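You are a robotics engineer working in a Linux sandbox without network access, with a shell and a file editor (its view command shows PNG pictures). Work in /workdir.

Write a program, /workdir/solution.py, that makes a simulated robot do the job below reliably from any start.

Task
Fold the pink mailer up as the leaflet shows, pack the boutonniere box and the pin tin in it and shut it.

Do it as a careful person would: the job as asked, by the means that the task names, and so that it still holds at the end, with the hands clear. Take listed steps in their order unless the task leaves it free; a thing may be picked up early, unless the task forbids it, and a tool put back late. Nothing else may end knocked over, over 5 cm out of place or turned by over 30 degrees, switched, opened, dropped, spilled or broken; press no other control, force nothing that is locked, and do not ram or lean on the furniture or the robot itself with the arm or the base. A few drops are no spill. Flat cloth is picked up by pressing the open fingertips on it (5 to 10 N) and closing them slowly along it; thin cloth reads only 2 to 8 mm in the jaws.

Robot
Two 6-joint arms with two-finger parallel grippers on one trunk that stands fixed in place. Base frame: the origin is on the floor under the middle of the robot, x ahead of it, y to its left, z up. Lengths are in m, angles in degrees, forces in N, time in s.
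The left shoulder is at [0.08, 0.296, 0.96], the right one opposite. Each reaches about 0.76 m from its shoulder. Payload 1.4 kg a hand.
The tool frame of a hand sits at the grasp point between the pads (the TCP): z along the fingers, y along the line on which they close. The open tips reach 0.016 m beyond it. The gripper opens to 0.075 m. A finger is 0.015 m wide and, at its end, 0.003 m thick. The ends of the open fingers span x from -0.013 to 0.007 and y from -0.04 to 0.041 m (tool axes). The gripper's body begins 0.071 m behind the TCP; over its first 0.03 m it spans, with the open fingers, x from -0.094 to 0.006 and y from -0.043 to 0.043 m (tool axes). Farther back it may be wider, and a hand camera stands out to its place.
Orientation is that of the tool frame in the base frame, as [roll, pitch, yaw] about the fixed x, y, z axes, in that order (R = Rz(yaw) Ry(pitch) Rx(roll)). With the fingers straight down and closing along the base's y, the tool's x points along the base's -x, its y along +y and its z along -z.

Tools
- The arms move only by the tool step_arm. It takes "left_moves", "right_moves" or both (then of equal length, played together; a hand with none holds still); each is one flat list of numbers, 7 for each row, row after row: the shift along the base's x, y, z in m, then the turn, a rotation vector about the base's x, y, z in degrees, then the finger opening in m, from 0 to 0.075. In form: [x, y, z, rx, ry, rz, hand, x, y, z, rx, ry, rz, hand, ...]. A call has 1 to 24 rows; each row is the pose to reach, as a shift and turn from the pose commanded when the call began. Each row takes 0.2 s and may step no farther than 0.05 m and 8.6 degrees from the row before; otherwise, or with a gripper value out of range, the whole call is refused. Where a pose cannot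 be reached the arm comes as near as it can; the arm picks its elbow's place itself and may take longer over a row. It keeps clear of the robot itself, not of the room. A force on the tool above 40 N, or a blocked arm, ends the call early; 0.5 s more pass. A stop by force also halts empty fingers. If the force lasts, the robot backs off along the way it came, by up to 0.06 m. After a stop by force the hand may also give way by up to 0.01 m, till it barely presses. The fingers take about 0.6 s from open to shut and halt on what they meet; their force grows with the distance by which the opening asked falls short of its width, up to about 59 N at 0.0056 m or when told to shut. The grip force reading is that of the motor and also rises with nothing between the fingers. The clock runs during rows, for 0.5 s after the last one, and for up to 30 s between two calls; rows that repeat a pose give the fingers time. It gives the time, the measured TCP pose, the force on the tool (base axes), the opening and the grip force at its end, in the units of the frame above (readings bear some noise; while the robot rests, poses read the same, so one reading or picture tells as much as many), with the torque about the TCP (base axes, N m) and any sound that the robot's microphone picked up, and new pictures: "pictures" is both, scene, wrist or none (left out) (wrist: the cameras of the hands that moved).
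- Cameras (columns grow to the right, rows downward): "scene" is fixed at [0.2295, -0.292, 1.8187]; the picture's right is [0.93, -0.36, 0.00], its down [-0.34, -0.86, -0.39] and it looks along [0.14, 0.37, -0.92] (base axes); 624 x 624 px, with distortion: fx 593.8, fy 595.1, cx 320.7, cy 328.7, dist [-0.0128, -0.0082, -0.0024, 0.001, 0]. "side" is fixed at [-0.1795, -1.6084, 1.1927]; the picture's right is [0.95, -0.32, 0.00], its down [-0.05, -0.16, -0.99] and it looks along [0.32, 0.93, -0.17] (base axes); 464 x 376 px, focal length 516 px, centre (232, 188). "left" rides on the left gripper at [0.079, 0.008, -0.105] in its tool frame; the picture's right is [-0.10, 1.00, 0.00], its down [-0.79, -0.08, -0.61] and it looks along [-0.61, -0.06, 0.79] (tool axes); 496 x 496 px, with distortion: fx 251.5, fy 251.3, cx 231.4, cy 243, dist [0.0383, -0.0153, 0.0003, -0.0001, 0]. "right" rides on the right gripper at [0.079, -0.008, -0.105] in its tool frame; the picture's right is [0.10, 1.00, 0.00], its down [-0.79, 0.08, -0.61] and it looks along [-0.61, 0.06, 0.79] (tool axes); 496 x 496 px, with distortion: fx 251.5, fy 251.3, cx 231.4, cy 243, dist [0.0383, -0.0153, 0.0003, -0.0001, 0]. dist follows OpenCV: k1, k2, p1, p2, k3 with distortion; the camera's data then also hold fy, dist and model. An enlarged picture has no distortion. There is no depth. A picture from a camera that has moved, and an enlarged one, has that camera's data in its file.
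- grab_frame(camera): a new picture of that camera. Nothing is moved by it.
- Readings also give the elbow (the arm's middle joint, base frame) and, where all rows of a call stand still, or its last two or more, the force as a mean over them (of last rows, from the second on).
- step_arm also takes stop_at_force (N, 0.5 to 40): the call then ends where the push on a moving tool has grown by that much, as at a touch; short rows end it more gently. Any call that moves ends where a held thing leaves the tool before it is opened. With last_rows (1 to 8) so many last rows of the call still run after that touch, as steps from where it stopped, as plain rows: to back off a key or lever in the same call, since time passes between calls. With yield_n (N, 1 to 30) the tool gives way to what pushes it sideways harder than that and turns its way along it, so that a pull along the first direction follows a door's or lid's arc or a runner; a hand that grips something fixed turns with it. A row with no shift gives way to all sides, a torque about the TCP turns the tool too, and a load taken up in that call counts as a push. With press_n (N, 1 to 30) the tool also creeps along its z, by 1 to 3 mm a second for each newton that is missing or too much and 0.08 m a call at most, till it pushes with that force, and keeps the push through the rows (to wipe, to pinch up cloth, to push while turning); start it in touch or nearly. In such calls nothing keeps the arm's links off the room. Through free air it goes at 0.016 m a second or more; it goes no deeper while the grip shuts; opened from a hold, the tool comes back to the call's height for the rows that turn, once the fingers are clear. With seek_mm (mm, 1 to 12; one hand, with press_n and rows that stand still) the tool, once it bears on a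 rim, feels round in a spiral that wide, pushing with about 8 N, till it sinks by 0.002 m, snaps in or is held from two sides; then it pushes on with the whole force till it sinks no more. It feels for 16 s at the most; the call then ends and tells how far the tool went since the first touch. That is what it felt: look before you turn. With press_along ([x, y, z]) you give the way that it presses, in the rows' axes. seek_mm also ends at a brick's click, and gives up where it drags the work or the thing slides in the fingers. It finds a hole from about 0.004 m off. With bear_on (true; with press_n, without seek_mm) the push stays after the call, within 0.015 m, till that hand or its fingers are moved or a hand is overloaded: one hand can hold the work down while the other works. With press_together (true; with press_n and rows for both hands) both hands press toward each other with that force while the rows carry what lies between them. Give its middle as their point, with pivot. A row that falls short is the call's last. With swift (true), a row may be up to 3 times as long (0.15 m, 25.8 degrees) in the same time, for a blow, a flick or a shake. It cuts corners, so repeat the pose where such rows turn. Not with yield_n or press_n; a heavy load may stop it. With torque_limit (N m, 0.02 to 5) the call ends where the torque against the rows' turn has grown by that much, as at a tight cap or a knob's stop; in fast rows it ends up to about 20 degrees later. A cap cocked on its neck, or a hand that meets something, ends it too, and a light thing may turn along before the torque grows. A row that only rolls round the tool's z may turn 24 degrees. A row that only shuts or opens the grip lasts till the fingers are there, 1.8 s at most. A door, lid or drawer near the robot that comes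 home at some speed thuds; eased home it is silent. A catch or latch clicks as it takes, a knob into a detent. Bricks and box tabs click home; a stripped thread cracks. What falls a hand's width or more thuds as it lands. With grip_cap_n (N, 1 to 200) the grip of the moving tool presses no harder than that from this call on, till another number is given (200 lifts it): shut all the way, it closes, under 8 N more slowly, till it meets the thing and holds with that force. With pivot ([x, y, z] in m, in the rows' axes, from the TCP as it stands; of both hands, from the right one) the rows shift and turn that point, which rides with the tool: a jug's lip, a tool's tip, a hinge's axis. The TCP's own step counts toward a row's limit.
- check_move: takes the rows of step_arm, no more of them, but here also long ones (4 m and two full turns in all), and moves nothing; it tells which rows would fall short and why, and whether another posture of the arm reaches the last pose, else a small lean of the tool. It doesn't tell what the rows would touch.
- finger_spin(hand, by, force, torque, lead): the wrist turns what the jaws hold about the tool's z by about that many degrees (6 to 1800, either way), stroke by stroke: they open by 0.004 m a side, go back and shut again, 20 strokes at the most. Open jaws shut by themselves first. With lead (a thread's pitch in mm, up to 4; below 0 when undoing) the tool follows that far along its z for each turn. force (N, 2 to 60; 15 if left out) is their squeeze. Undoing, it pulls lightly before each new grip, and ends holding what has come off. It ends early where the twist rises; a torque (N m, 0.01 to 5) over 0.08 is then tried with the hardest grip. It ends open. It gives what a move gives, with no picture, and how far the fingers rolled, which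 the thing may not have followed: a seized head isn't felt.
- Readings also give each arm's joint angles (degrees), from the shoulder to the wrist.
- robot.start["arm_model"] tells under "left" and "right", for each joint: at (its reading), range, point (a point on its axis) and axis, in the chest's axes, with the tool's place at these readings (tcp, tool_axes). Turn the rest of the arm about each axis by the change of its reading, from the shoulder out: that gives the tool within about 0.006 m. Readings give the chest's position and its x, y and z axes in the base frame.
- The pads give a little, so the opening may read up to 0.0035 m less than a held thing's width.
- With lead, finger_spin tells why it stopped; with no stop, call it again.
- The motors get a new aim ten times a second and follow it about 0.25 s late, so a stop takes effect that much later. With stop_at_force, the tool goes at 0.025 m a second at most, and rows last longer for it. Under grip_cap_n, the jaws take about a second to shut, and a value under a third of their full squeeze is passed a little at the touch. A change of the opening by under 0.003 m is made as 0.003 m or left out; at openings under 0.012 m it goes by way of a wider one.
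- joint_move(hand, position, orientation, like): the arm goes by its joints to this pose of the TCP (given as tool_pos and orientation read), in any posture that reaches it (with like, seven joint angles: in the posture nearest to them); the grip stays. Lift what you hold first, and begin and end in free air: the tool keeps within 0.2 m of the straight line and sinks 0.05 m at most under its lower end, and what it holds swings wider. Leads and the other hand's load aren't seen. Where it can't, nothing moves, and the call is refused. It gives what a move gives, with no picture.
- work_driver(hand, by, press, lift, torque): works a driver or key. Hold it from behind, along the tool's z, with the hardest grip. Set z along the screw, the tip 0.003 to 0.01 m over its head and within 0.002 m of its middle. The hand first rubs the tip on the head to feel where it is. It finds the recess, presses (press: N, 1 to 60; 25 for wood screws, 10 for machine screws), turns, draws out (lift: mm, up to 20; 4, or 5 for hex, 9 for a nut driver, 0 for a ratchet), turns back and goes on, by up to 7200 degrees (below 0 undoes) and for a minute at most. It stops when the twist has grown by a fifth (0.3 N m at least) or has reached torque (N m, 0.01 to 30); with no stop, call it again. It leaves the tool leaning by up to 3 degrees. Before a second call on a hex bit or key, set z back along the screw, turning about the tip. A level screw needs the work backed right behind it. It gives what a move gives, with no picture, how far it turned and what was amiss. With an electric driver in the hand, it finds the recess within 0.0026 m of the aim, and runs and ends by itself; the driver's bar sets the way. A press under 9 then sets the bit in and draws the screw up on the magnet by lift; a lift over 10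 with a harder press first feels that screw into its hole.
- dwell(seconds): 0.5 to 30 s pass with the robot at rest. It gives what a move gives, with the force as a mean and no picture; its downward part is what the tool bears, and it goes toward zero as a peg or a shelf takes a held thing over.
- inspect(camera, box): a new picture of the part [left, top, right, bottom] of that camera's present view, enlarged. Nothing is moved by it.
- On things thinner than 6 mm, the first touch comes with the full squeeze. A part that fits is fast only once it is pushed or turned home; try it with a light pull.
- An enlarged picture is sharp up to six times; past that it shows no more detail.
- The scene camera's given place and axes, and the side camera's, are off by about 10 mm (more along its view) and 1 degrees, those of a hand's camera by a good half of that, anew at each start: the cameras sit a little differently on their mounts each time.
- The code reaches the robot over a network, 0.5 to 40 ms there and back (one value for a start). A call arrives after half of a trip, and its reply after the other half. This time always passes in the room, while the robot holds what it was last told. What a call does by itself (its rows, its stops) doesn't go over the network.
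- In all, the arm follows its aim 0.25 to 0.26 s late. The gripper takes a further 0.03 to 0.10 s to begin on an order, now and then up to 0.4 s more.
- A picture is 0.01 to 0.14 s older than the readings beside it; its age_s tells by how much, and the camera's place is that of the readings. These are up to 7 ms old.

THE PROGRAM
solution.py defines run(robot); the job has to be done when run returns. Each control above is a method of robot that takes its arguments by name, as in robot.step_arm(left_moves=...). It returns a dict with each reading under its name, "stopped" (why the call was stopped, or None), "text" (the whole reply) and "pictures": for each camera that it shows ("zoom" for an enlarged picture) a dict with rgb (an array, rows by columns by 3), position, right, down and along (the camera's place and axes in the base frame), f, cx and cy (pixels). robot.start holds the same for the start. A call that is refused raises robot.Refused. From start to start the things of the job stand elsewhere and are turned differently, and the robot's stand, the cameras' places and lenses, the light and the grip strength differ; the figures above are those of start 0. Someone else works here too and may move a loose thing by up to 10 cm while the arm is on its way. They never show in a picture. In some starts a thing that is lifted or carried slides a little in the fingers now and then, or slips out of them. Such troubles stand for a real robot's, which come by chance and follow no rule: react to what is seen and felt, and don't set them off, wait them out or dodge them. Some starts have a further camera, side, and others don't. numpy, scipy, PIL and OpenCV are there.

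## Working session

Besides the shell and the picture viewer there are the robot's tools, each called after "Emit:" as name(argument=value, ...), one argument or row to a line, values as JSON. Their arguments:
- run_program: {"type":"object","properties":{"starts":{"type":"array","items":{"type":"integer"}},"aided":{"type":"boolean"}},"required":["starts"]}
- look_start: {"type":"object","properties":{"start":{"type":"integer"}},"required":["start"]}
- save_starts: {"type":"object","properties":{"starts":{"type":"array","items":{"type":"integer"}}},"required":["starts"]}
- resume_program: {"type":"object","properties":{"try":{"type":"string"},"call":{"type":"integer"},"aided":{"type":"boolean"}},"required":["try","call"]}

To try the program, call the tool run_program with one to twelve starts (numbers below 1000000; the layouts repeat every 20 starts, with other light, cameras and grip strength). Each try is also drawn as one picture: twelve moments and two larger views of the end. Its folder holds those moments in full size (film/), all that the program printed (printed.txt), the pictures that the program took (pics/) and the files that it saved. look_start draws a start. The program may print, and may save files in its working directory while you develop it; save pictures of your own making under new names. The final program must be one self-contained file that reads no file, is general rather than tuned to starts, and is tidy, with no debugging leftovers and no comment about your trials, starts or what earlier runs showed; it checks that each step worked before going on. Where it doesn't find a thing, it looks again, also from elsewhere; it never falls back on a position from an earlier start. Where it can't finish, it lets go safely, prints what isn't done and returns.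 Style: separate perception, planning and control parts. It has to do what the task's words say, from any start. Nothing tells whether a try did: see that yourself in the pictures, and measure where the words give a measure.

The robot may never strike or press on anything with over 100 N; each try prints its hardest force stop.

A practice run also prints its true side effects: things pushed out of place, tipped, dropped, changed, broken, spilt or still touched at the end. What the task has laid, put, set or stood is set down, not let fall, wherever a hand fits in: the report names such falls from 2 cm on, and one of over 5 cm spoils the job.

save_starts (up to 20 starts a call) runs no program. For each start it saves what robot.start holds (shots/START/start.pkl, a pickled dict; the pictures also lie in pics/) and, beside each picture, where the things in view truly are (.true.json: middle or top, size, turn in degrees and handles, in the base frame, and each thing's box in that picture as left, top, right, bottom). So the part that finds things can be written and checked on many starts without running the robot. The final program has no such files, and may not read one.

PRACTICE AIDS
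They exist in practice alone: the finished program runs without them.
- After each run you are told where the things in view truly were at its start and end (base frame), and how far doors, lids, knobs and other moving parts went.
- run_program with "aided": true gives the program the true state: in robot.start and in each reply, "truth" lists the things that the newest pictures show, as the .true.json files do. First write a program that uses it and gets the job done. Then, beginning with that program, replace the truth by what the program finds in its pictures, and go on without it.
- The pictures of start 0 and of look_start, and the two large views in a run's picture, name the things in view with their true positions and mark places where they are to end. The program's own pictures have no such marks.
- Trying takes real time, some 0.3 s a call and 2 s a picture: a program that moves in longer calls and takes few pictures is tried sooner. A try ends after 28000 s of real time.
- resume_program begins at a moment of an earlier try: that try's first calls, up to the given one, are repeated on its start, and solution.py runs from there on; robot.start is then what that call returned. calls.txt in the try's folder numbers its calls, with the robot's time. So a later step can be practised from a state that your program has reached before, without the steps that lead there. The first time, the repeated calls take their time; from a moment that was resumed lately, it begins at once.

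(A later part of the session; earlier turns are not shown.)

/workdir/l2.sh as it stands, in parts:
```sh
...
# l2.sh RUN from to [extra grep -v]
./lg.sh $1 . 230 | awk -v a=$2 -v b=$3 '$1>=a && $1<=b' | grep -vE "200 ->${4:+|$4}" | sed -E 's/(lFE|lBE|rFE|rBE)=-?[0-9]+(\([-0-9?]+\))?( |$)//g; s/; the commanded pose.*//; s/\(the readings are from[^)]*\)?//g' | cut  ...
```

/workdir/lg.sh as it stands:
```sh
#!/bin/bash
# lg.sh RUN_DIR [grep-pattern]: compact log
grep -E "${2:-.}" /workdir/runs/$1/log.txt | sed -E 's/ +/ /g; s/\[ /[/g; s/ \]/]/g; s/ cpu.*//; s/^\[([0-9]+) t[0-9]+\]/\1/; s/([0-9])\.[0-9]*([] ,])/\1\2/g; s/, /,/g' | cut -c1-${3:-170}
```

```bash
cd /workdir; cat src/d_control.py; cat dev.py wrap.py build.py
```

```text
from c_plan import *

# ======================================================================================
# Control
# ======================================================================================


class Blocked(Mishap):
    """An arm was stopped by force or could not go where it was sent."""


def between(a, b, step, turn):
    """Rows from one (TCP, axes, opening) to another, none longer than step and turn."""
    spin = rotvec(b[1] @ a[1].T)
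    count = int(max(norm(b[0] - a[0]) / step, norm(spin) / turn)) + 1
    return [(a[0] + (b[0] - a[0]) * u, rotation(spin * u) @ a[1], a[2] + (b[2] - a[2]) * u)
            for u in np.arange(1, count + 1) / count]


def apart(a, b):
    return norm(a[0] - b[0]) + norm(rotvec(a[1] @ b[1].T))


class Arms:
    """Moves the true fingertips, by way of the belief about how the arms misread them."""

    def __init__(self, robot, belief):
        self.robot, self.belief, self.reply, self.heard = robot, belief, robot.start, ""
        self.sent = {hand: (*read_arm(self.reply, hand)[1:], min(OPEN, self.width(hand))) for hand in SIDE}
        self.trail = {hand: [self.sent[hand]] for hand in SIDE}

    # ---- readings

    def width(self, hand):
        return self.reply[hand + "_width"] * 1000

    def upward_force(self, hand):
        return self.reply[hand + "_wrist_force"][2]

    def tip(self, hand, finger=0, frame=None):
        p, R = self.belief.true_tool(hand, *read_arm(self.reply, hand))
        return to_local(self.belief.pose if frame is None else frame, p + R @ [0, finger * self.width(hand) / 2, TIP])

    def here(self, hand):
        """The present pose as an aim."""
        R = self.belief.true_tool(hand, *read_arm(self.reply, hand))[1]
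        return Aim(self.tip(hand), rz(-self.belief.pose[2]) @ R, self.sent[hand][2])

    # ---- rows

    def row_for(self, hand, aim, frame=None):
        """What to command so that the fingers truly get there and push with the aim's force."""
        frame = self.belief.pose if frame is None else frame
        chain = self.belief.chains[hand]
        q, p, R = self.belief.command(hand, *aim.tool(frame), read_arm(self.reply, hand)[0])
        if any(aim.force):
            pad = p + R @ [0, aim.finger * aim.width / 2, TIP]
            p, R = chain.shifted(q, chain.give(q, pad, rz(frame[2]) @ aim.force), p, R)
        return p, rotation(rotvec(R)), aim.width if aim.jaws is None else aim.jaws

    def _numbers(self, hand, rows):
        p0, R0, _ = self.sent[hand]
        return [float(x) for p, R, width in rows
                for x in (*(p - p0) / 1000, *rotvec(R @ R0.T), np.clip(width, 0, OPEN) / 1000)]

    def _record(self, hand, rows):
        """Keep the way that a hand came, with its loops cut out."""
        trail = self.trail[hand]
        for row in rows:
            again = [i for i, old in enumerate(trail) if norm(old[0] - row[0]) < 3 and apart(old, row) < 4]
            trail[again[0] if again else len(trail):] = [row]

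    def _call(self, rows, options):
        """One call of the robot. Returns how many of its rows were played, and what ended it early."""
        moves = {hand + "_moves": self._numbers(hand, part) for hand, part in rows.items()}
        self.reply = self.robot.step_arm(**moves, **options)
        self.heard += self.reply.get("heard") or ""
        early = re.search(r"(?:stopped in|can:) row (\d+)", self.reply["text"])
        count = len(next(iter(rows.values())))
        count = min(count, int(early.group(1))) if early else count
        for hand, part in rows.items():
            self._record(hand, part[:count])
            self.sent[hand] = part[count - 1]
        for hand in SIDE if self.reply["stopped"] else rows if early else ():
            self.resync(hand)
        return count, str(self.reply["stopped"] or ("short" if early else ""))

    def play(self, ways, step=40.0, turn=8.0, picture=False, **options):
        """Play each hand's rows together. A row that falls short is left out. A stop also takes
        the push off a hand that holds still, so that is put back."""
        still = {hand: self.sent[hand] for hand in SIDE if hand not in ways}
        rows = {hand: [row for a, b in zip([self.sent[hand], *way], way) for row in between(a, b, step, turn)]
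                for hand, way in ways.items()}
        count = max(map(len, rows.values()))
        rows = {hand: part + part[-1:] * (count - len(part)) for hand, part in rows.items()}
        done, mishaps = 0, 0
        while done < count:
            shot = {"pictures": "wrist"} if picture and done + 24 >= count else {}
            played, why = self._call({hand: part[done:done + 24] for hand, part in rows.items()}, options | shot)
            done += played
            if not why:
                continue
            mishaps += 1
            for hand, row in still.items() if self.reply["stopped"] else ():
                self._call({hand: between(self.sent[hand], row, 15, 5)}, {})
            off = max(apart(self.sent[hand], part[done - 1]) for hand, part in rows.items())
            if "force" in why or "block" in why or mishaps > 6 or off > 60:
                raise Blocked(why)
            if done < count or "left the tool" in why:
                done = min(done, count - 1)
                leads = {hand: between(self.sent[hand], part[done], 45, 8) for hand, part in rows.items()}
                lead = max(map(len, leads.values()))
                rows = {hand: leads[hand] + [part[done]] * (lead - len(leads[hand])) + part[done + 1:]
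                        for hand, part in rows.items()}
                done, count = 0, lead + count - done - 1

    def can_reach(self, hand, aim, height, frame):
        rows = self.way_over(hand, aim, height, frame)
        try:
            return "fall short" not in self.robot.check_move(**{hand + "_moves": self._numbers(hand, rows)})["text"]
        except self.robot.Refused:
            return False

    # ---- motions

    def resync(self, hand):
        """Count further moves from where the arm has got to, which takes out its lag."""
        self.sent[hand] = (*read_arm(self.reply, hand)[1:], self.sent[hand][2])

    def move(self, hand, aims, frame=None, **options):
        self.play({hand: [self.row_for(hand, aim, frame) for aim in aims]}, **options)

    def wait(self, seconds):
        self.reply = self.robot.dwell(seconds=seconds)
        self.heard += self.reply.get("heard") or ""

    def jaws(self, hand, width, cap=200):
        """Open or shut the jaws and wait till they stand. Returns the opening."""
        row = (*self.sent[hand][:2], width)
        self.play({hand: [row] * 4}, grip_cap_n=cap)
        for _ in range(4):
            before = self.width(hand)
            if abs(before - width) < 1:
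                break
            self.play({hand: [row]})
            if abs(self.width(hand) - before) < 0.25:
                break
        return self.width(hand)

    def settle(self, hand, aim, frame=None):
        """Bring the tip to rest on an aim in free air."""
        self.move(hand, [aim], frame, step=8)
        for _ in range(3):
            if np.abs(aim.tip - self.tip(hand, aim.finger, frame)).max() < 0.8:
                break
            self.resync(hand)
            self.move(hand, [aim], frame, step=8)
        if norm(aim.tip - self.tip(hand, aim.finger, frame)) > 8:
            raise Blocked("something is in the way")

    def aloft(self, hand, aim, height, frame=None):
        """The row for a place above an aim, turned toward an easy posture as far as the wrist needs."""
        p, R, width = self.row_for(hand, aim.level(max(height, aim.tip[2])), frame)
        spin = rotvec(jaws_along(hand, 20, 25) @ R.T)
        turned = (rotation(spin * u) @ R for u in np.linspace(0, 1, 8))
        return p, next((axes for axes in turned if self.belief.chains[hand].slack(p, axes) > 6), R), width

    def way_over(self, hand, aim, height, frame=None):
        """Rows that reach an aim from above, crossing no lower than height. A wide turn goes the
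        way round that the joints allow."""
        now, chain = self.here(hand), self.belief.chains[hand]
        first = self.aloft(hand, now, height) if now.tip[2] < height - 5 else self.sent[hand]
        last, middle = self.aloft(hand, aim, height, frame), []
        if norm(rotvec(last[1] @ first[1].T)) > 110:
            halfway = (chain.inverse(*first[:2])[0] + chain.inverse(*last[:2])[0]) / 2
            middle = [((first[0] + last[0]) / 2, chain.forward(halfway)[1], last[2])]
        return [first, *middle, last, self.row_for(hand, aim, frame)]

    def over(self, hand, aim, height=150.0, frame=None):
        self.play({hand: self.way_over(hand, aim, height, frame)})
        self.resync(hand)

    def touch(self, hand, aim):
        """Feel down for the surface that is expected at an aim; returns the aim on it."""
        self.settle(hand, aim.plus(0, 0, 9))
        self.move(hand, [aim.plus(0, 0, 5)], step=4)
        free = self.upward_force(hand)
        for drop in np.arange(2.5, -10, -1.5):
            self.move(hand, [aim.plus(0, 0, drop)])
            if self.upward_force(hand) > min(free, 2) + 4.5:
                break
        return aim.level(np.clip(self.tip(hand, aim.finger)[2], aim.tip[2] - 5, aim.tip[2] + 4) - 0.5)

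    def follow(self, hand, path, stations, most=32.0, gain=0.85, lead=(0, 0, 0)):
        """Step along a path against the card, leading the soft arm by what it lags."""
        lead = vec(*lead)
        for station in stations:
            aim = path(station)
            self.move(hand, [aim.plus(*lead)], step=8, turn=5)
            lead = lead + gain * (aim.tip - self.tip(hand, aim.finger))
            lead *= min(1, most / (norm(lead) + 1e-9))
        return lead

    def ease_back(self, hand, path, stations, lead):
        """Go back along a path with the card as it springs, letting the lead run out."""
        fading = np.linspace(0.85, -0.4, len(stations)).clip(0)
        self.move(hand, [path(u).plus(*lead * k) for u, k in zip(stations, fading)], step=12)

    def retreat(self, hand):
        """After a mishap, go back the way that the hand came."""
        way = self.trail[hand][::-1]
        for start in range(0, len(way), 8):
            try:
                self.play({hand: way[start:start + 8]}, step=15, grip_cap_n=200)
            except Blocked:
                continue
        self.resync(hand)
        self.trail[hand] = [self.sent[hand]]
"""dev harness: logs belief against truth, keeps checkpoints and looks"""
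import sys,os,re,pickle,time,glob,traceback,inspect as insp,zlib
sys.path.insert(0,'/workdir/src'); sys.path.insert(0,'/workdir')
import numpy as np, cv2
import e_job as E
from e_job import *
from lib import short
np.set_printoptions(suppress=True,linewidth=200,precision=1)
LOG=None
def log(*a):
    LOG.write(f"[{PX.n} t{PX.t:.0f}] "+' '.join(str(x) for x in a)+'\n'); LOG.flush()
def where(skip=2):
    return '>'.join([f.function for f in insp.stack()[skip:] if f.filename.endswith('e_job.py') and f.function not in('do','<lambda>','achieve','bend','look','glance')][::-1][-3:])
class Proxy:
    def __init__(s,robot,n=0): s.r=robot; s.start=robot.start; s.Refused=robot.Refused; s.n=n; s.t=robot.start.get('t',0); s.T={}; s.A={}; s.shots=[]; s.things={}; s.pose=None
    def __getattr__(s,k):
        if k.startswith('__'): raise AttributeError(k)
        f=getattr(s.r,k)
        def g(**a):
            s.n+=1
            try: r=f(**a)
            except s.Refused as e:
                log('REFUSED',k,str(e)[:200],where()); raise
            s.t=r.get('t',s.t)
            if k=='check_move':
                if 'fall short' in r['text']: log('check',r['text'][:150].replace('\n',' / '))
                return r
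            odd=[l for l in r['text'].split('\n') if re.search('stopped in|can: row|heard',l)]
            if odd or r.get('stopped'):
                msg=re.sub(r'.*as far as the arm can: row \d+ |short by','',' / '.join(odd))[-110:]; key=(re.sub(r'[\d.]+','',msg),where())
                if key!=s.__dict__.get('key') or s.n>s.kn+2 or r.get('stopped'): log('NOTE',str(r.get('stopped') or '')[:100],msg,where())
                s.key,s.kn=key,s.n
            if r.get('pictures') and 'truth' in r: s.track(r['truth'])
            if r.get('pictures'): s.shots.append((k,a.get('camera'),r))
            return r
        return g
    def track(s,truth):
        T={short(t['name'].replace('pink mailer ','')).replace('lid','L').replace('pink mailer','base'):t for t in truth}
        for k,v in T.items():
            if 'now' in v and k in PANELS: s.A[k]=v['now']
            if k in(BOX.name,TIN.name): s.things[k]=vec(v['centre'][0]*1000,v['centre'][1]*1000,v['yaw'],v['centre'][2]*1000-730)
        s.T=T
        def cen(k):
            P=np.array(PANELS[k][3]); c=(P.min(0)+P.max(0))/2
            return {'lW':(176.5,101),'rW':(176.5,-101),'lI':(0,192),'rI':(0,-192)}.get(k,(np.sign(c[0])*87.7,np.sign(c[1])*110) if k[-1]=='E' else c)
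        ks=[k for k in T if k in PANELS and all(c in T for c in lineage(k))]
        if len(ks)<3:
            if 'base' in T: s.pose=vec(*np.array(T['base']['centre'][:2])*1000,wrap(T['base']['yaw']+90))
            return
        A=np.array([on_panel(s.A,k,[*cen(k),1.5])[:2] for k in ks]); B=np.array([T[k]['centre'][:2] for k in ks])*1000
        a=A-A.mean(0); b=B-B.mean(0); th=np.degrees(np.arctan2((a[:,0]*b[:,1]-a[:,1]*b[:,0]).sum(),(a*b).sum()))
        s.pose=vec(*(B.mean(0)-rz(th)[:2,:2]@A.mean(0)),th)
def pack(r):
    r={k:v for k,v in r.items() if k not in('text',)}
    r['pictures']={k:{**p,'rgb':cv2.imencode('.png',p['rgb'])[1]} for k,p in r['pictures'].items()}; return r
def unpack(r):
    return {**r,'pictures':{k:{**p,'rgb':cv2.imdecode(p['rgb'],1)} for k,p in r['pictures'].items()}}
def report(b):
    A=b.angles; s=' '.join(f"{k}={A[k]:.0f}"+(f"({PX.A[k]:.0f}{'' if k in PX.T else '?'}{'!' if abs(PX.A[k]-A[k])>6 else ''})" if k in PX.A and abs(PX.A[k]-A[k])>1.5 else '') for k in HINGES if abs(A[k])>2.5 or abs(PX.A.get(k,0))>2.5)
    return f"{b.pose} d{b.pose-PX.pose if PX.pose is not None else ''} {s}"
PEEK=''; UPGRADE=None
def peek(hand):
    seen=set()
    for c in ('scene',hand): PX.r.Refused; PX.grab_frame(camera=c); seen|=set(PX.T)
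    return ' '.join(f"{k}={PX.A[k]:.0f}" for k in HINGES if k in seen and abs(PX.A.get(k,0))>3)
def patch():
    look0=Eyes.look; upd0=Belief.update; shares=[]
    def update(s,v,d):
        r=upd0(s,v,d); shares.append(np.round(np.array(r)*100).astype(int).tolist()); return r
    Belief.update=update
    def look(s,reply,cameras,shift,doubts):
        b=s.belief; pre=(b.x.copy(),b.P.copy(),dict(b.seen_at),set(s.fixed)); PX.shots=[]; shares.clear(); t=time.process_time()
        v=look0(s,reply,cameras,shift,doubts); t=time.process_time()-t
        log('look',where(),''.join(c[0] for c in cameras),*shares,report(b),f'cpu{t:.1f}')
        pickle.dump(dict(pre=pre,post=(b.x.copy(),b.P.copy()),reply={k:x for k,x in reply.items() if k!='pictures'},cameras=cameras,shift=shift,doubts=doubts,shots=[(k,c,pack(r)) for k,c,r in PX.shots],A=dict(PX.A),seen=set(PX.T),pose=PX.pose,where=where()),open(f'looks/{PX.n:04d}.pkl','wb'))
        return v
    Eyes.look=look
    touch0=Arms.touch
    def touch(s,hand,aim):
        r=touch0(s,hand,aim); log('touch',where(),hand[0],aim.tip,'tip',s.tip(hand,aim.finger),'F',s.reply[hand+'_wrist_force']); return r
    Arms.touch=touch
    jaws0=Arms.jaws
    def jaws(s,hand,width,cap=200):
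        r=jaws0(s,hand,width,cap); log('jaws',where(),hand[0],width,cap,f'-> {r:.1f}',peek(hand) if PEEK and re.search(PEEK,where()) and width<10 else ''); return r
    Arms.jaws=jaws
    fol0=Arms.follow
    def follow(s,hand,path,stations,**k):
        stations=list(stations); r=fol0(s,hand,path,stations,**k); a=path(stations[-1]); log('follow',where(),hand[0],'aim',a.tip,'tip',s.tip(hand,a.finger),'lead',r,'F',s.reply[hand+'_wrist_force']); return r
    Arms.follow=follow
    ft0=E.find_thing
    def find(view,thing,middle,span,floor=0.0):
        r=ft0(view,thing,middle,span,floor); log('find',where(),thing.name[:3],view.hand,r,'true',PX.things.get(thing.name)); return r
    E.find_thing=find
    bo0=Hands.back_off
    def back_off(s,*h):
        log('BACK OFF',h,where(),str(sys.exc_info()[1])[:100]); return bo0(s,*h)
    Hands.back_off=back_off
def sig(r): return ' '.join(f'{x:.2f}' for x in [r['t'],*r['left_joint angles'],*r['right_joint angles']])
def save(job,name):
    open(name[:-1]+'sig','w').write(sig(job.arms.reply))
    keep=job.arms.robot; job.arms.robot=job.eyes.robot=None; reply=job.arms.reply; job.arms.reply={k:v for k,v in reply.items() if k!='pictures'}
    open(name,'wb').write(zlib.compress(pickle.dumps((job,PX.n,PX.A,PX.things)),1)); job.arms.robot=job.eyes.robot=keep; job.arms.reply=reply
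def load(name): return pickle.loads(zlib.decompress(open(name,'rb').read()))
def run(robot,upto=99,resume=None,extra=None):
    """resume: (try folder, step index)"""
    global LOG,PX
    LOG=open('log.txt','w'); os.makedirs('looks',exist_ok=True); PX=Proxy(robot); patch(); first=0
    if robot.start.get('t',0)>0 and not resume:
        nums=lambda t:np.array(re.findall(r'-?[\d.]+',t),float); key=nums(sig(robot.start))
        f=min(sorted(glob.glob('/workdir/runs/*/ck*.sig')),key=lambda f:np.abs(nums(open(f).read())-key).sum()); resume=(os.path.basename(os.path.dirname(f)),int(re.findall(r'ck(\d+)',f)[-1]))
        print('resumed',resume)
    if resume:
        job,PX.n,PX.A,PX.things=load(f'/workdir/runs/{resume[0]}/ck{resume[1]}.z'); first=resume[1]; job.arms.robot=job.eyes.robot=PX
        if UPGRADE: UPGRADE(job)
    else: job=Job(PX)
    if extra: return extra(job)
    for i,(name,step) in list(enumerate(job.steps()))[first:]:
        if i>first or not resume: save(job,f'ck{i}.z')
        log('=====',i,name)
        if i>upto: break
        try: job.do(step)
        except (Unfinished,robot.Refused) as why:
            log('UNFINISHED',why); print('UNFINISHED',name,why); return
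        except Exception:
            log('CRASH',traceback.format_exc()); print('CRASH',name,traceback.format_exc()[-400:]); return
    log('END'); print('ok',report(job.belief))
def trace(pattern,cams=('scene',)):
    """after each move made inside matching steps, log the truth"""
    mv0=Arms.move
    def move(s,hand,aims,frame=None,**k):
        mv0(s,hand,aims,frame,**k)
        if re.search(pattern,where()):
            seen=set()
            for c in cams:
                r=PX.r.grab_frame(camera=c); PX.track(r['truth']); seen|=set(PX.T)
            log('T',hand[0],s.tip(hand).round(),'F',np.round(s.reply[hand+'_wrist_force']),np.round(s.reply[OTHER[hand]+'_wrist_force']),(PX.pose-s.belief.pose).round(),' '.join(f"{k}={PX.A[k]:.0f}" for k in HINGES if k in seen and abs(PX.A.get(k,0))>3 and k[1:]!='I'))
    Arms.move=move
def upgrade(job):
    if job.planner and not hasattr(job.planner,'belief'): job.planner.belief=job.belief
UPGRADE=upgrade
import sys
sys.path.insert(0,'/workdir')
import dev
def run(robot):
    dev.run(robot)
import re,sys
out=''
for n in ('a_models','b_percept','c_plan','d_control','e_job'):
    s=open(f'/workdir/src/{n}.py').read(); s=re.sub(r'^from [a-e]_\w+ import \*\n\n','\n\n',s); out+=s
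open(sys.argv[1],'w').write(out); print(len(out.split('\n')),'lines')
```

```bash
cd /workdir; for s in 20 32; do echo "#### $s"; ./lg.sh 073_start$s '=====' | tr '\n' ' '; echo; done; ./lg.sh 073_start20 . 230 | awk '/===== 6/{p=1} p' | grep -vE "200 ->|touch" | sed -E 's/; the commanded pose.*//' | cut -c1-220
```

```text
#### 20
0 ===== 0 find the mailer 14 ===== 1 slide the mailer before the robot 95 ===== 2 lift the lid 203 ===== 3 loosen the walls from the table 313 ===== 4 fold up the back wall 356 ===== 5 fold up the front wall 424 ===== 6 fold in the first two ears 489 ===== 7 fold in the other ears and roll the first side wall 
#### 32
0 ===== 0 find the mailer 14 ===== 1 slide the mailer before the robot 96 ===== 2 lift the lid 186 ===== 3 loosen the walls from the table 267 ===== 4 fold up the back wall 305 ===== 5 fold up the front wall 368 ===== 6 fold in the first two ears 431 ===== 7 fold in the other ears and roll the first side wall 
424 ===== 6 fold in the first two ears
427 look first_ears>holding>approach r [95] [428 -4 -1] d[-11 10 1] F=79 B=93 lFE=-12 lBE=-33 lI=25 lW=31 rFE=-12 rBE=-33 rI=26(25)
440 look ear>act>approach l [96] [429 -3 -1] d[-11 10 1] F=79 B=93 lFE=-12 lBE=-33 lI=25 lW=31 rFE=-12 rBE=-33 rI=26(25?)
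455 follow first_ears>ear>act l aim [-36 47 25] tip [-35 47 23] lead [-4 -2 4] F [1,0,2]
461 look first_ears>ear sl [93,71] [429 -3 -1] d[-11 10 1] F=78 B=93 lFE=91 lBE=-34 lI=24(25?) lW=30 rFE=-12 rBE=-33 rI=26
464 look ear>act>approach l [50] [430 -4 -1] d[-10 9 1] F=78 B=92 lFE=91 lBE=-34 lI=24(20) lW=30 rFE=-12 rBE=-33 rI=25
479 follow first_ears>ear>act l aim [38 46 25] tip [37 46 26] lead [5 -0 1] F [-0,0,0]
485 look first_ears>ear sl [96,66] [429 -3 -1] d[-11 9 1] F=78 B=80 lFE=91 lBE=95 lI=22(20?) lW=31 rFE=-12 rBE=-33 rI=25
489 ===== 7 fold in the other ears and roll the first side wall
492 look first_side>holding>approach l [93] [429 -3 -1] d[-12 9 1] F=78 B=80 lFE=91 lBE=95 lI=21 lW=31 rFE=-12 rBE=-33 rI=26
506 look ear>act>approach r [84] [429 -4 -1] d[-11 9 1] F=78 B=80 lFE=91 lBE=95 lI=21 lW=31 rFE=-12 rBE=-33 rI=26
521 follow first_side>ear>act r aim [-36 -47 25] tip [-35 -46 25] lead [-5 3 0] F [-1,0,1]
527 look first_side>ear sr [92,81] [430 -3 -1] d[-11 10 1] F=77 B=80 lFE=91 lBE=95 lI=20 lW=31 rFE=93 rBE=-33 rI=25
530 look ear>act>approach r [78] [430 -2 -1] d[-11 10 1] F=77 B=79 lFE=91 lBE=95 lI=20 lW=31 rFE=93 rBE=-33 rI=25(20)
545 follow first_side>ear>act r aim [38 -46 25] tip [38 -46 27] lead [-1 -1 -0] F [0,-1,0]
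551 look first_side>ear sr [93,85] [430 -3 -1] d[-11 10 1] F=77 B=78 lFE=91 lBE=95 lI=19 lW=32 rFE=93 rBE=93 rI=24(20?)
561 look first_side>square_walls sr [89,77] [430 -3 -1] d[-11 10 1] F=77 B=93 lFE=91 lBE=95 lI=19(21) lW=32(25!) rFE=93 rBE=93 rI=22(20?)
564 look square_walls>push_front>approach r [57] [431 -2 -1] d[-11 10 1] F=77 B=93 lFE=91 lBE=96 lI=19(21?) lW=32(25!) rFE=93 rBE=92 rI=22(20?)
570 look first_side>square_walls sr [89,74] [430 -2 -1] d[-11 10 1] F=87 B=93 K=3(-1?) lFE=91 lBE=95 lI=19(21) lW=28(25) rFE=92 rBE=93 rI=20
573 look side_wall>stand_up>approach r [82] [430 -3 -1] d[-11 10 1] F=88 B=93 K=3(-1?) lFE=91 lBE=96(94) lI=19(21?) lW=28(25) rFE=92 rBE=93 rI=20
586 follow first_side>side_wall>stand_up r aim [-12 -61 113] tip [-12 -61 116] lead [1 -0 -2] F [0,-1,1]
591 look first_side>side_wall sr [94,87] [431 -2 -1] d[-11 10 1] F=87 B=91 K=3(-1?) lFE=91 lBE=96 lI=18(21?) lW=27 rFE=93 rBE=93 rO=40 rI=29(27)
608 follow first_side>side_wall>crease r aim [-12 -67 58] tip [-11 -65 59] lead [-9 -9 -10] F [0,-0,2]
614 look first_side>side_wall>check_crease sr [95,81] [432 -2 -1] d[-11 10 1] F=87 B=90 lFE=91 lBE=96 lI=18(21?) lW=27 rFE=90(88) rBE=90 rO=39 rT=42(37) rI=29(33)
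616 look first_side>side_wall>check_crease sr [95,83] [432 -2 -1] d[-11 10 1] F=87 B=91 lFE=91 lBE=96 lI=18(21?) lW=26 rFE=90 rBE=90 rO=39 rT=41(37) rI=29(33)
633 follow first_side>side_wall>roll r aim [-12 -71 20] tip [-13 -72 19] lead [-3 -5 -2] F [-1,-0,1]
636 jaws side_wall>roll>latch r 2 9 -> 11 
638 jaws side_wall>roll>latch r 2 35 -> 9 
641 jaws side_wall>roll>latch r 2 9 -> 9 
652 jaws side_wall>roll>latch r 2 9 -> 9 
662 jaws side_wall>roll>latch r 2 9 -> 10 
672 jaws side_wall>roll>latch r 2 9 -> 9 
684 look first_side>side_wall>check_roll sr [91,68] [430 -4 -2] d[-11 10 1] F=87 B=90 lFE=91 lBE=96(94) lI=18(21) lW=26 rFE=90 rBE=90 rO=52(38?!) rT=49(37?!) rI=60(67!)
687 look roll>near>approach r [83] [430 -3 -2] d[-11 10 1] F=87 B=90 lFE=91 lBE=96(94) lI=18(21?) lW=26 rFE=90 rBE=90 rO=51 rT=50(42!) rI=60(67!)
707 follow first_side>side_wall>roll r aim [-12 -71 20] tip [-12 -71 21] lead [-0 5 1] F [0,-2,-0]
710 jaws side_wall>roll>latch r 2 9 -> 9 
720 jaws side_wall>roll>latch r 2 9 -> 9 
732 jaws side_wall>roll>latch r 2 9 -> 9 
742 jaws side_wall>roll>latch r 2 9 -> 10 
756 look first_side>side_wall>check_roll sr [91,71] [428 -5 -4] d[-11 10 1] F=87 B=90 lFE=91 lBE=96(94) lI=18(21) lW=26 rFE=90 rBE=90 rO=52 rT=45(42?) rI=66(68)
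759 look roll>near>approach r [80] [428 -5 -4] d[-10 10 1] F=87 B=90 lFE=91 lBE=96(94) lI=18(21?) lW=26 rFE=90 rBE=90 rO=52 rT=45(42) rI=66(68)
777 follow first_side>side_wall>roll r aim [-12 -71 20] tip [-12 -72 20] lead [-1 3 0] F [0,-0,1]
780 jaws side_wall>roll>latch r 2 9 -> 9 
790 jaws side_wall>roll>latch r 2 9 -> 10 
800 jaws side_wall>roll>latch r 2 9 -> 9 
810 jaws side_wall>roll>latch r 2 9 -> 10 
822 look first_side>side_wall>check_roll sr [91,77] [426 -7 -5] d[-11 10 1] F=87 B=90 lFE=91 lBE=96(94) lI=18(21) lW=26 rFE=90 rBE=90 rO=52 rT=43 rI=68
822 UNFINISHED a side wall's tabs do not hold
```

```bash
cd /workdir; sed -n 1,250p src/c_plan.py
```

```text
from b_percept import *

# ======================================================================================
# Planning
# ======================================================================================

WORLD = vec(0, 0, 0)
RAISED = 12.0  # the least angle of a flap under which a finger fits
LID_PLACE = 370.0  # how far out the mailer lies while its lid is raised


class Aim(NamedTuple):
    """Where the fingertips are to be, in the frame of the mailer unless another is named.
    finger picks the pad on that side of the tool's y, or with 0 the point between the two;
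    jaws is the opening to ask for where it is to fall short of the width."""
    tip: np.ndarray
    axes: np.ndarray
    width: float = 0.0
    finger: int = 0
    force: tuple = (0, 0, 0)
    jaws: float = None

    def plus(self, *shift):
        return self._replace(tip=self.tip + shift)

    def back(self, distance):
        return self._replace(tip=self.tip - self.axes[:, 2] * distance)

    def level(self, z):
        return self._replace(tip=vec(*self.tip[:2], z))

    def pushing(self, force):
        return self._replace(force=tuple(force))

    def opened(self, width):
        return self._replace(width=width, jaws=None)

    def riding(self, panel, before, after):
        """This aim, fixed to a panel while the hinges go from some angles to others."""
        (R0, t0), (R1, t1) = panel_frame(before, panel), panel_frame(after, panel)
        return self._replace(tip=R1 @ R0.T @ (self.tip - t0) + t1, axes=R1 @ R0.T @ self.axes)

    def tool(self, frame):
        """The TCP and the tool's axes in the base frame."""
        R = rz(frame[2]) @ self.axes
        return to_world(frame, self.tip) - R @ [0, self.finger * self.width / 2, TIP], R

    def hand(self, frame):
        p, R = self.tool(frame)
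        return p + (hand_points(self.width) + TIP * UP) @ R.T


def sin(a):
    return np.sin(np.radians(a))


def cos(a):
    return np.cos(np.radians(a))


def standoff(axes, normal):
    """From a face to the middle of a fingertip whose corner touches it."""
    return normal * (6 * abs(axes[:, 0] @ normal) + 2 * abs(axes[:, 1] @ normal))


def near_finger(axes):
    """Which finger is nearer to the robot when the jaws close along X."""
    return -int(np.sign(axes[0, 1]))


def side_of(flap):
    return LEFT if flap[0] == "l" else RIGHT


# ---- Fingertip paths. Pads stick to card, so each path follows the arc of what it touches.


def prise_path(flap, hand, back):
    """One fingertip stands inside a flat flap's hinge, the other pinches the flap's cut edge,
    and the hand rolls about the first. Gives the path over the roll, and the span pinched."""
    if flap == "F":
        stand, out, axes, span = (-51.5, 45 * SIDE[hand]), vec(-1, 0, 0), jaws_along(hand, 10), 69.5
    else:
        s = SIDE[side_of(flap)]
        stand, span = ((187, 63.5 * s), 69.3) if flap[1] == "W" else ((0, 153.5 * s), 68.7)
        out, axes = vec(0, s, 0), jaws_across(hand, back)
    finger = -int(np.sign(axes[:, 1] @ out))

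    def path(roll):
        return Aim(vec(*stand, CARD + 6 * abs(axes[2, 0])), rotation(np.cross(out, UP) * roll) @ axes, OPEN, finger)
    return path, span


def scoop_path(flap, angle, back):
    """The lower finger goes under a raised side flap and lifts it between the closing jaws."""
    hand = side_of(flap)
    s, axes = SIDE[hand], jaws_across(hand, back, 50)
    edge = vec(187, 132.8 * s, 0) if flap[1] == "W" else vec(0, 222.2 * s, 0)
    depth = np.clip((on_panel({flap: angle}, flap, edge)[2] - 8) / sin(40), 6, 24)

    def path(u):
        now = angle + (40 - angle) * u
        tip = on_panel({flap: now}, flap, edge) - depth * vec(0, s * cos(40), sin(40))
        return Aim(tip, axes, 30 - 26 * u, s)
    return path


def scoop_entry(flap, angle, back):
    return scoop_path(flap, angle, back)(0).plus(0, 28 * SIDE[side_of(flap)], 25)


def lift_path(held, wing, angles):
    """The hand that holds a wing swings the lid about the back wall's hinge."""
    before = angles | {wing: 40}

    def path(a):
        return held.riding(wing, before, {"B": a, wing: np.interp(a, [25, 45, 70], [40, 56, 32])})
    return path


def behind_lid(hand, wall):
    """A shut finger behind a lid that leans at an angle, round the back wall's hinge: the path,
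    the place beside the lid from which it comes in, and the angle at which it starts. That is
    low, so that the hand's body passes under the raised wing."""
    radius, start = 102 if wall < 40 else 85, min(wall - 9, 20) if wall < 70 else wall - 40

    def path(a):
        return Aim(vec(56.4 + radius * cos(a) + 7 * sin(a), 64 * SIDE[hand], radius * sin(a) - 3 * cos(a)),
                   jaws_across(hand, 9, np.interp(a, [11, 17, 45], [62, 66, 55])))
    return path, path(start).plus(0, 111 * SIDE[hand], 0), start


def front_path(hand, angle):
    """The nearer finger under the front wall's edge, then on its face, round its hinge."""
    axes, y = jaws_along(hand, 28, 28), 52 * SIDE[hand]
    depth = min((on_panel({"F": angle}, "F", [-121, y, 0])[2] - 10) / -axes[2, 2], 20)

    def path(a):
        if a < 62:
            tip = on_panel({"F": a}, "F", [-121, y, 0]) + axes[:, 2] * depth
        else:
            tip = on_panel({"F": a}, "F", [-121 + depth * cos(28), y + axes[1, 2] * depth, 0])
        return Aim(tip, axes, np.interp(a, [30, 70], [36, 22]), near_finger(axes))
    return path


EAR_POSTURES = {
    "F": ([-22, 10, 60, 120, 160], [(38, 38, -35), (28, 40, -35), (18, 40, -42), (14, 42, -42), (4, 42, -42)]),
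    "B": ([-18, 30, 90, 120, 160], [(-3, 50, 50), (4, 52, 27), (8, 60, 0), (20, 63, 0), (33, 66, 0)]),
}


def ear_path(hand, wall, angles):
    """A shut finger on an ear's outer face; the postures (yaw, lean out, roll) clear the walls."""
    ear, s, (stages, postures) = hand[0] + wall + "E", SIDE[hand], EAR_POSTURES[wall]

    def path(a):
        now = {ear: a, wall: np.interp(a, [0, 40, 90, 150], [angles[wall], 87, 87, 80])}
        yaw, out, roll = (np.interp(a, stages, column) * s for column in zip(*postures))
        axes = rz(yaw) @ rx(-out) @ rz(-roll) @ DOWN
        tip = on_panel(now, ear, [76.4 if wall == "B" else -76.4, 129 * s, 0])
        return Aim(tip + standoff(axes, outside(now, ear)), axes)
    return path


def wall_path(hand, stages):
    """The inboard finger on the inner wall's outer face. Each stage: the angles of outer wall, top
    and inner wall, the finger's distance from the last hinge, the hand's lean out and back, and
    its opening. The outboard finger keeps outside the outer wall."""
    s, names = SIDE[hand], [hand[0] + k for k in "OTI"]

    def path(u):
        *folds, radius, out, back, width = blend(stages, u)
        now, axes = dict(zip(names, folds)), jaws_across(hand, back, out)
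        slant, depth = max(0, 100 - out - sum(folds)), 62 - radius
        tip = on_panel(now, names[2], [-12, s * (222.2 - depth * cos(slant)), -depth * sin(slant)])
        tip = tip + standoff(axes, outside(now, names[2]))
        normal = outside(now, names[0])
        gap = (on_panel(now, names[0], [0, 100 * s, 0]) - tip) @ normal / (s * axes[:, 1] @ normal)
        return Aim(vec(*tip[:2], max(tip[2], 8)), axes, min(OPEN, max(width, gap)) if width else 0, -s)
    return path


def raise_stages(inner):
    return [(0, 0, inner, 49, 50, 0, 0), (15, 4, inner + 8, 49, 50, 0, 0), (40, 8, inner + 13, 49, 50, 10, 0),
            (65, 8, inner + 13, 49, 50, 15, 0), (88, 8, inner + 13, 49, 48, 20, 0)]


def crease_stages(outer, top, inner):
    """The finger bears close to the top and drags away from it, so that the top's hinge yields
    rather than the inner wall's. The way back leads to where the wall springs."""
    j = inner + 6
    return [(outer - 8, top, inner, 7, 50, 15, 0), (outer, top, inner, 7, 50, 15, 0),
            ((outer + 90) / 2, top + 5, j, 7, 50, 15, 0), (90, top + 10, j, 8, 50, 15, 0),
            (90, max(40, top + 15), j, 10, 48, 18, 0), (90, max(60, top + 20), j, 12, 42, 20, 0),
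            (90, 80, j, 14, 35, 22, 0), (90, 98, j, 15, 30, 22, 0), (90, 75, j, 15, 35, 22, 0),
            (75, 60, j - 4, 15, 45, 18, 0), (60, 55, inner, 15, 50, 15, 0), (45, 50, inner, 15, 50, 15, 0),
            (35, 45, inner, 15, 50, 15, 0)]


def roll_stages(outer, top, inner):
    """A wall that has been rolled before is too flat on top to be drawn up by the inboard finger;
    the outboard one then pushes the outer wall."""
    end = [(90, 80, 86, 49, 7, 30, 28), (90, 76, 96, 49, 4, 30, 18)]
    if top + inner > 92:
        start = [(a, top, inner + more, 46, 96 - a + (90 - a) / 5, 25, 1)
                 for a, more in ((outer - 6, 0), (outer, 0), ((outer + 90) / 2, 2), (88, 4))]
        return start + [(90, top + (84 - top) * u, inner + (80 - inner) * u, 48, 6, 28, 1) for u in (0.3, 0.6, 0.9)] + end
    return [(outer - 8, top, inner, 49, 42, 20, 75), (outer, top, inner, 49, 42, 20, 75),
            ((outer + 90) / 2, top + 5, inner + 4, 49, 38, 22, 75), (88, top + 10, inner + 8, 49, 32, 25, 75),
            (90, 78, inner + 16, 49, 26, 28, 75), (90, 84, max(54, inner + 20), 49, 20, 30, 64),
            (90, 84, max(72, inner + 24), 49, 12, 30, 44), *end]


def unwing_path(hand, angles):
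    """A shut finger pushes a wing that stands in the side wall's way back past flat."""
    wing = hand[0] + "W"

    def path(u):
        now = {"B": angles["B"], "L": angles["L"] - 22 * u, wing: angles[wing] + (-20 - angles[wing]) * u}
        return Aim(on_panel(now, wing, [187, 122 * SIDE[hand], 2 * CARD]), jaws_along(hand, 55, 20))
    return path


def wing_path(hand, angles):
    """The nearer finger folds a wing of the upright lid; the other then comes behind the lid."""
    wing, axes = hand[0] + "W", jaws_along(hand, 58, -2)

    def path(a):
        give = np.interp(a, [0, 20, 60, 100, 130, 160], [0, 10, 7, 0, -2, 0])
        now = {"B": angles["B"], "L": angles["L"] + give, wing: a}
        tip = on_panel(now, wing, [186, 117.3 * SIDE[hand], 0]) + standoff(axes, outside(now, wing))
        behind = on_panel(now, "L", [186, 0, 0])[0] + np.interp(a, [90, 125, 145], [25, 10, 0])
        return Aim(tip, axes, np.clip(behind - tip[0], 10, OPEN), near_finger(axes))
    return path


def tuck_grip(hand, lid, tuck):
    """Both pads flat on the tuck."""
    tip = on_panel({"B": 90, "L": lid, "K": tuck}, "K", [265.8, 25 * SIDE[hand], CARD / 2])
    return Aim(tip, ry(-lid - tuck) @ jaws_along(hand, 45))


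def shut_path(hand, lid, tuck):
    """The nearer finger folds the tuck past square while the other comes behind the lid; pinched
    so, the lid swings down and the tuck passes inside the front wall. Each stage: the angles
    of lid and tuck, the rear finger's gap, and the pushes of the two fingers."""
    def least(floor, more):
        return max(floor, lid + more)
```

```bash
cd /workdir; for s in 32 39; do echo "#### $s"; ./lg.sh 073_start$s . 230 | awk '/===== 6/{p=1} p' | grep -vE "200 ->|touch|approach" | sed -E 's/; the commanded pose.*//' | cut -c1-200; done
```

```text
#### 32
368 ===== 6 fold in the first two ears
397 follow first_ears>ear>act l aim [-36 47 25] tip [-36 47 25] lead [-4 -0 2] F [-1,0,1]
403 look first_ears>ear sl [88,65] [430 -3 -1] d[-5 -3 -0] F=77 B=90 lFE=93 lBE=-28 lI=23(24?) lW=26 rFE=-12 rBE=-9(-27!) rI=23(21)
421 follow first_ears>ear>act l aim [38 46 25] tip [38 46 25] lead [2 -0 -0] F [-1,0,1]
427 look first_ears>ear sl [86,70] [430 -3 -1] d[-4 -2 -0] F=77 B=78 lFE=93(91) lBE=95 lI=19 lW=26 rFE=-12 rBE=-9(-27!) rI=22(21)
431 ===== 7 fold in the other ears and roll the first side wall
465 follow first_side>ear>act r aim [-36 -47 25] tip [-35 -46 25] lead [-8 1 0] F [-1,-0,0]
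471 look first_side>ear sr [88,78] [431 -3 -1] d[-5 -2 -0] F=77 B=78 lFE=92 lBE=95 lI=19(20) lW=27 rFE=93 rBE=-10(-27!) rI=20
489 follow first_side>ear>act r aim [38 -46 25] tip [37 -45 24] lead [1 -1 0] F [0,-1,2]
495 look first_side>ear sr [96,85] [431 -2 -1] d[-4 -2 -0] F=77 B=78 lFE=92 lBE=95 lI=18(20) lW=27 rFE=93 rBE=94 rI=19
505 look first_side>square_walls sr [96,81] [431 -2 -1] d[-4 -2 -0] F=77 B=93 lFE=92 lBE=95 lI=19(20) lW=26(24) rFE=92 rBE=94 rI=19
514 look first_side>square_walls sr [99,78] [431 -2 -1] d[-5 -2 -0] F=87 B=93 lFE=92 lBE=96(94) lI=19 lW=24 rFE=92 rBE=94 rI=19
527 follow first_side>side_wall>stand_up r aim [-12 -62 114] tip [-16 -55 123] lead [0 1 -0] F [-0,-1,2]
533 look first_side>side_wall sr [9,30] [40,53] [55,48] [76,78] [80,80] [437 23 0] d[-3 -3 -0] F=87 B=89(78!) L=-17(-0!) K=5(-1?) lFE=93(91) lBE=96(94) lI=18(20?) lW=24 rFE=93 rBE=95 rO=38(0?!) rI=23(
550 follow first_side>side_wall>crease r aim [-12 -66 60] tip [-9 -63 61] lead [-8 -11 -13] F [-1,-0,6]
556 look first_side>side_wall>check_crease sr [81,75] [436 22 0] d[-4 -3 -0] F=86 B=88(79!) L=-16(-0?!) K=7(-1?!) lFE=93(91) lBE=96(94) lI=19 lW=22 rFE=93 rBE=95(86!) rO=41 rT=44(38) rI=23(29!) rW=-0(
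558 look first_side>side_wall>check_crease sr [78,75] [436 22 0] d[-4 -3 -0] F=86 B=88(79!) L=-16(-0?!) K=8(-1?!) lFE=93(91) lBE=96(94) lI=19 lW=22 rFE=93 rBE=95(86!) rO=41 rT=46(38!) rI=21(29!) rW=0(
576 follow first_side>side_wall>roll r aim [-12 -71 20] tip [-11 -72 19] lead [-7 -6 -3] F [1,1,2]
579 jaws side_wall>roll>latch r 2 9 -> 10 
589 jaws side_wall>roll>latch r 2 9 -> 9 
599 jaws side_wall>roll>latch r 2 9 -> 9 
609 jaws side_wall>roll>latch r 2 9 -> 9 
621 look first_side>side_wall>check_roll sr [84,63] [433 15 -1] d[-4 -3 -0] F=86 B=91(82!) L=-14(-0!) K=7(-1?!) lFE=93(91) lBE=96(94) lI=19(21) lW=23 rFE=93(90) rBE=95(89) rO=51(40?!) rT=50(38?!) rI=6
642 follow first_side>side_wall>roll r aim [-12 -71 20] tip [-12 -71 20] lead [-1 4 1] F [-1,-3,0]
646 jaws side_wall>roll>latch r 2 9 -> 9 
656 jaws side_wall>roll>latch r 2 9 -> 10 
666 jaws side_wall>roll>latch r 2 9 -> 9 
676 jaws side_wall>roll>latch r 2 9 -> 9 
691 look first_side>side_wall>check_roll sr [85,57] [431 11 -3] d[-4 -3 -0] F=86 B=93(85!) L=-13(-0!) K=7(-1?!) lFE=93(91) lBE=96(94) lI=19(21) lW=23 rFE=93(89) rBE=95(89) rO=52 rT=45(39?!) rI=65(71) 
712 follow first_side>side_wall>roll r aim [-12 -71 20] tip [-12 -71 20] lead [-0 4 1] F [-2,-1,-0]
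715 jaws side_wall>roll>latch r 2 9 -> 9 
725 jaws side_wall>roll>latch r 2 9 -> 9 
735 jaws side_wall>roll>latch r 2 9 -> 10 
745 jaws side_wall>roll>latch r 2 9 -> 9 
757 look first_side>side_wall>check_roll sr [86,63] [428 7 -5] d[-4 -3 -0] F=86 B=93(85!) L=-12(-0!) K=6(-1?!) lFE=93(91) lBE=96(94) lI=19(21) lW=23 rFE=92(89) rBE=95(89) rO=52 rT=45(39?!) rI=66(71) r
757 UNFINISHED a side wall's tabs do not hold
#### 39
414 ===== 6 fold in the first two ears
420 jaws first_ears>recentre>front_gripped r 0 45 -> 2 
427 look first_ears>recentre slr [99,86,81] [419 -11 -0] d[5 -0 0] F=87(79?!) B=89(90?) lFE=-12 lBE=-33 lI=25 lW=26 rFE=-12 rBE=-33 rI=27 rW=11
459 follow first_ears>ear>act l aim [-36 47 25] tip [-36 47 26] lead [-4 -1 -0] F [1,-0,0]
465 look first_ears>ear sl [93,83] [420 -11 -0] d[5 -0 0] F=77 B=89 lFE=93 lBE=-33 lI=22(25?) lW=26 rFE=-12 rBE=-33 rI=27 rW=11
483 follow first_ears>ear>act l aim [38 46 25] tip [38 45 24] lead [2 1 3] F [-1,-0,1]
489 look first_ears>ear sl [95,83] [420 -11 -0] d[5 -0 0] F=77 B=80 lFE=92 lBE=95 lI=20 lW=26 rFE=-12 rBE=-33 rI=26 rW=11
493 ===== 7 fold in the other ears and roll the first side wall
521 follow first_side>ear>act r aim [-36 -47 25] tip [-37 -46 25] lead [-4 0 -0] F [0,-0,1]
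527 look first_side>ear sr [90,77] [422 -11 -0] d[5 -0 0] F=77 B=80 lFE=92 lBE=96 lI=20(22) lW=26 rFE=93 rBE=-33 rI=26 rW=11
545 follow first_side>ear>act r aim [38 -46 25] tip [37 -45 24] lead [2 -3 0] F [-1,-0,1]
551 look first_side>ear sr [92,82] [422 -11 -0] d[5 -0 0] F=77 B=79 lFE=92 lBE=96 lI=20 lW=26 rFE=93 rBE=95 rI=21 rW=11
561 look first_side>square_walls sr [93,79] [422 -11 -0] d[5 -0 0] F=77 B=93 lFE=92 lBE=96 lI=20 lW=25 rFE=93 rBE=95 rI=20 rW=10
570 look first_side>square_walls sr [94,74] [422 -11 -0] d[5 -0 0] F=87 B=93 lFE=92 lBE=96 lI=20 lW=26 rFE=93 rBE=95 rI=20 rW=10
584 follow first_side>side_wall>stand_up r aim [-12 -61 113] tip [-12 -61 114] lead [-1 -0 -0] F [2,-0,0]
590 look first_side>side_wall sr [48,63] [80,67] [42,42] [81,67] [79,65] [422 -13 -0] d[5 -1 0] F=87 B=64(79!) L=22(2?!) lFE=92 lBE=95 lI=20(22?) lW=26 rFE=93 rBE=94 rO=28 rI=31 rW=10(14)
606 follow first_side>side_wall>stand_up r aim [-12 -54 107] tip [-12 -55 107] lead [1 0 2] F [1,-0,-0]
611 look first_side>side_wall sr [86,80] [423 -12 -0] d[5 -0 0] F=88 B=66(79!) L=20(2?!) lFE=92 lBE=94 lI=20(22?) lW=25 rFE=93 rBE=93 rO=49 rI=32 rW=9(14)
628 follow first_side>side_wall>crease r aim [-12 -68 57] tip [-11 -66 58] lead [-9 -8 -11] F [-0,2,3]
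635 look first_side>side_wall>check_crease sr [57,73] [61,74] [65,59] [61,74] [70,72] [422 -13 -0] d[5 -2 0] F=87 B=68(79!) L=18(2?!) K=-5(-1?) lFE=92 lBE=93 lI=19(22?) lW=28(26?) rFE=93 rBE=93(86!) r
637 look first_side>side_wall>check_crease sr [76,74] [423 -13 -0] d[5 -1 0] F=87 B=69(79!) L=17(2?!) K=-5(-1?) lFE=92 lBE=93 lI=19(22?) lW=28(26?) rFE=94 rBE=93(86!) rO=40 rT=34(20!) rI=37(52!) rW=9(
655 follow first_side>side_wall>crease r aim [-12 -69 56] tip [-10 -64 61] lead [-7 -13 -15] F [-1,1,7]
662 look first_side>side_wall>check_crease sr [61,74] [84,78] [73,79] [85,78] [78,80] [423 -14 -0] d[5 -2 0] F=87 B=73(80!) L=13(2?!) K=-5(-1?) lFE=92 lBE=93 lI=19(22?) lW=27 rFE=94 rBE=93(86!) rO=40 
664 look first_side>side_wall>check_crease sr [85,78] [423 -13 -0] d[5 -2 0] F=87 B=73(80!) L=12(2?!) K=-4(-1?) lFE=92 lBE=94 lI=18(22?) lW=27 rFE=94 rBE=93(86!) rO=40 rT=35(20!) rI=42(56!) rW=8(14!)
684 follow first_side>side_wall>roll r aim [-12 -71 20] tip [0 -38 33] lead [-4 -10 -4] F [2,1,-0]
687 jaws side_wall>roll>latch r 2 9 -> 56 
693 look first_side>side_wall>check_roll sr [47,43] [73,52] [58,45] [74,52] [74,53] [420 -15 -2] d[5 -2 0] F=87 B=92(86) L=-12(0!) K=-6(-1?) lFE=92 lBE=94 lI=20(22) lW=30(26) rFE=112(88!) rBE=93(87) r
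706 NOTE stopped in row 1 (right hand): the force on the tool passed its limit at 40 N (the readings are from ol passed its limit at 40 N (the readings are from after the stop)
707 BACK OFF ('right',) first_side>side_wall stopped in row 1 (right hand): the force on the tool passed its limit at 40 N (the readings are from
715 look first_side>side_wall>check_roll sr [73,35] [69,39] [71,46] [68,40] [81,45] [422 -15 -2] d[5 -1 0] F=87 B=92(86!) L=-12(0!) K=-6(-1?) lFE=92 lBE=95 lI=19(22) lW=29(26) rFE=112(88!) rBE=88 rO=4
728 NOTE stopped in row 1 (left hand): the force on the tool passed its limit at 40 N (the readings are from ol passed its limit at 40 N (the readings are from after the stop)
729 BACK OFF ('right',) first_side>side_wall stopped in row 1 (left hand): the force on the tool passed its limit at 40 N (the readings are from 
738 look first_side>side_wall>check_roll sr [63,36] [67,19] [71,34] [69,43] [76,45] [425 -4 -3] d[5 -3 0] F=75 B=93(86!) L=-12(0!) K=9(-1?!) lFE=92 lBE=95 lI=19(22) lW=26 rFE=106(82!) rBE=88 rO=31 rT=
738 UNFINISHED a side wall's tabs do not hold
```

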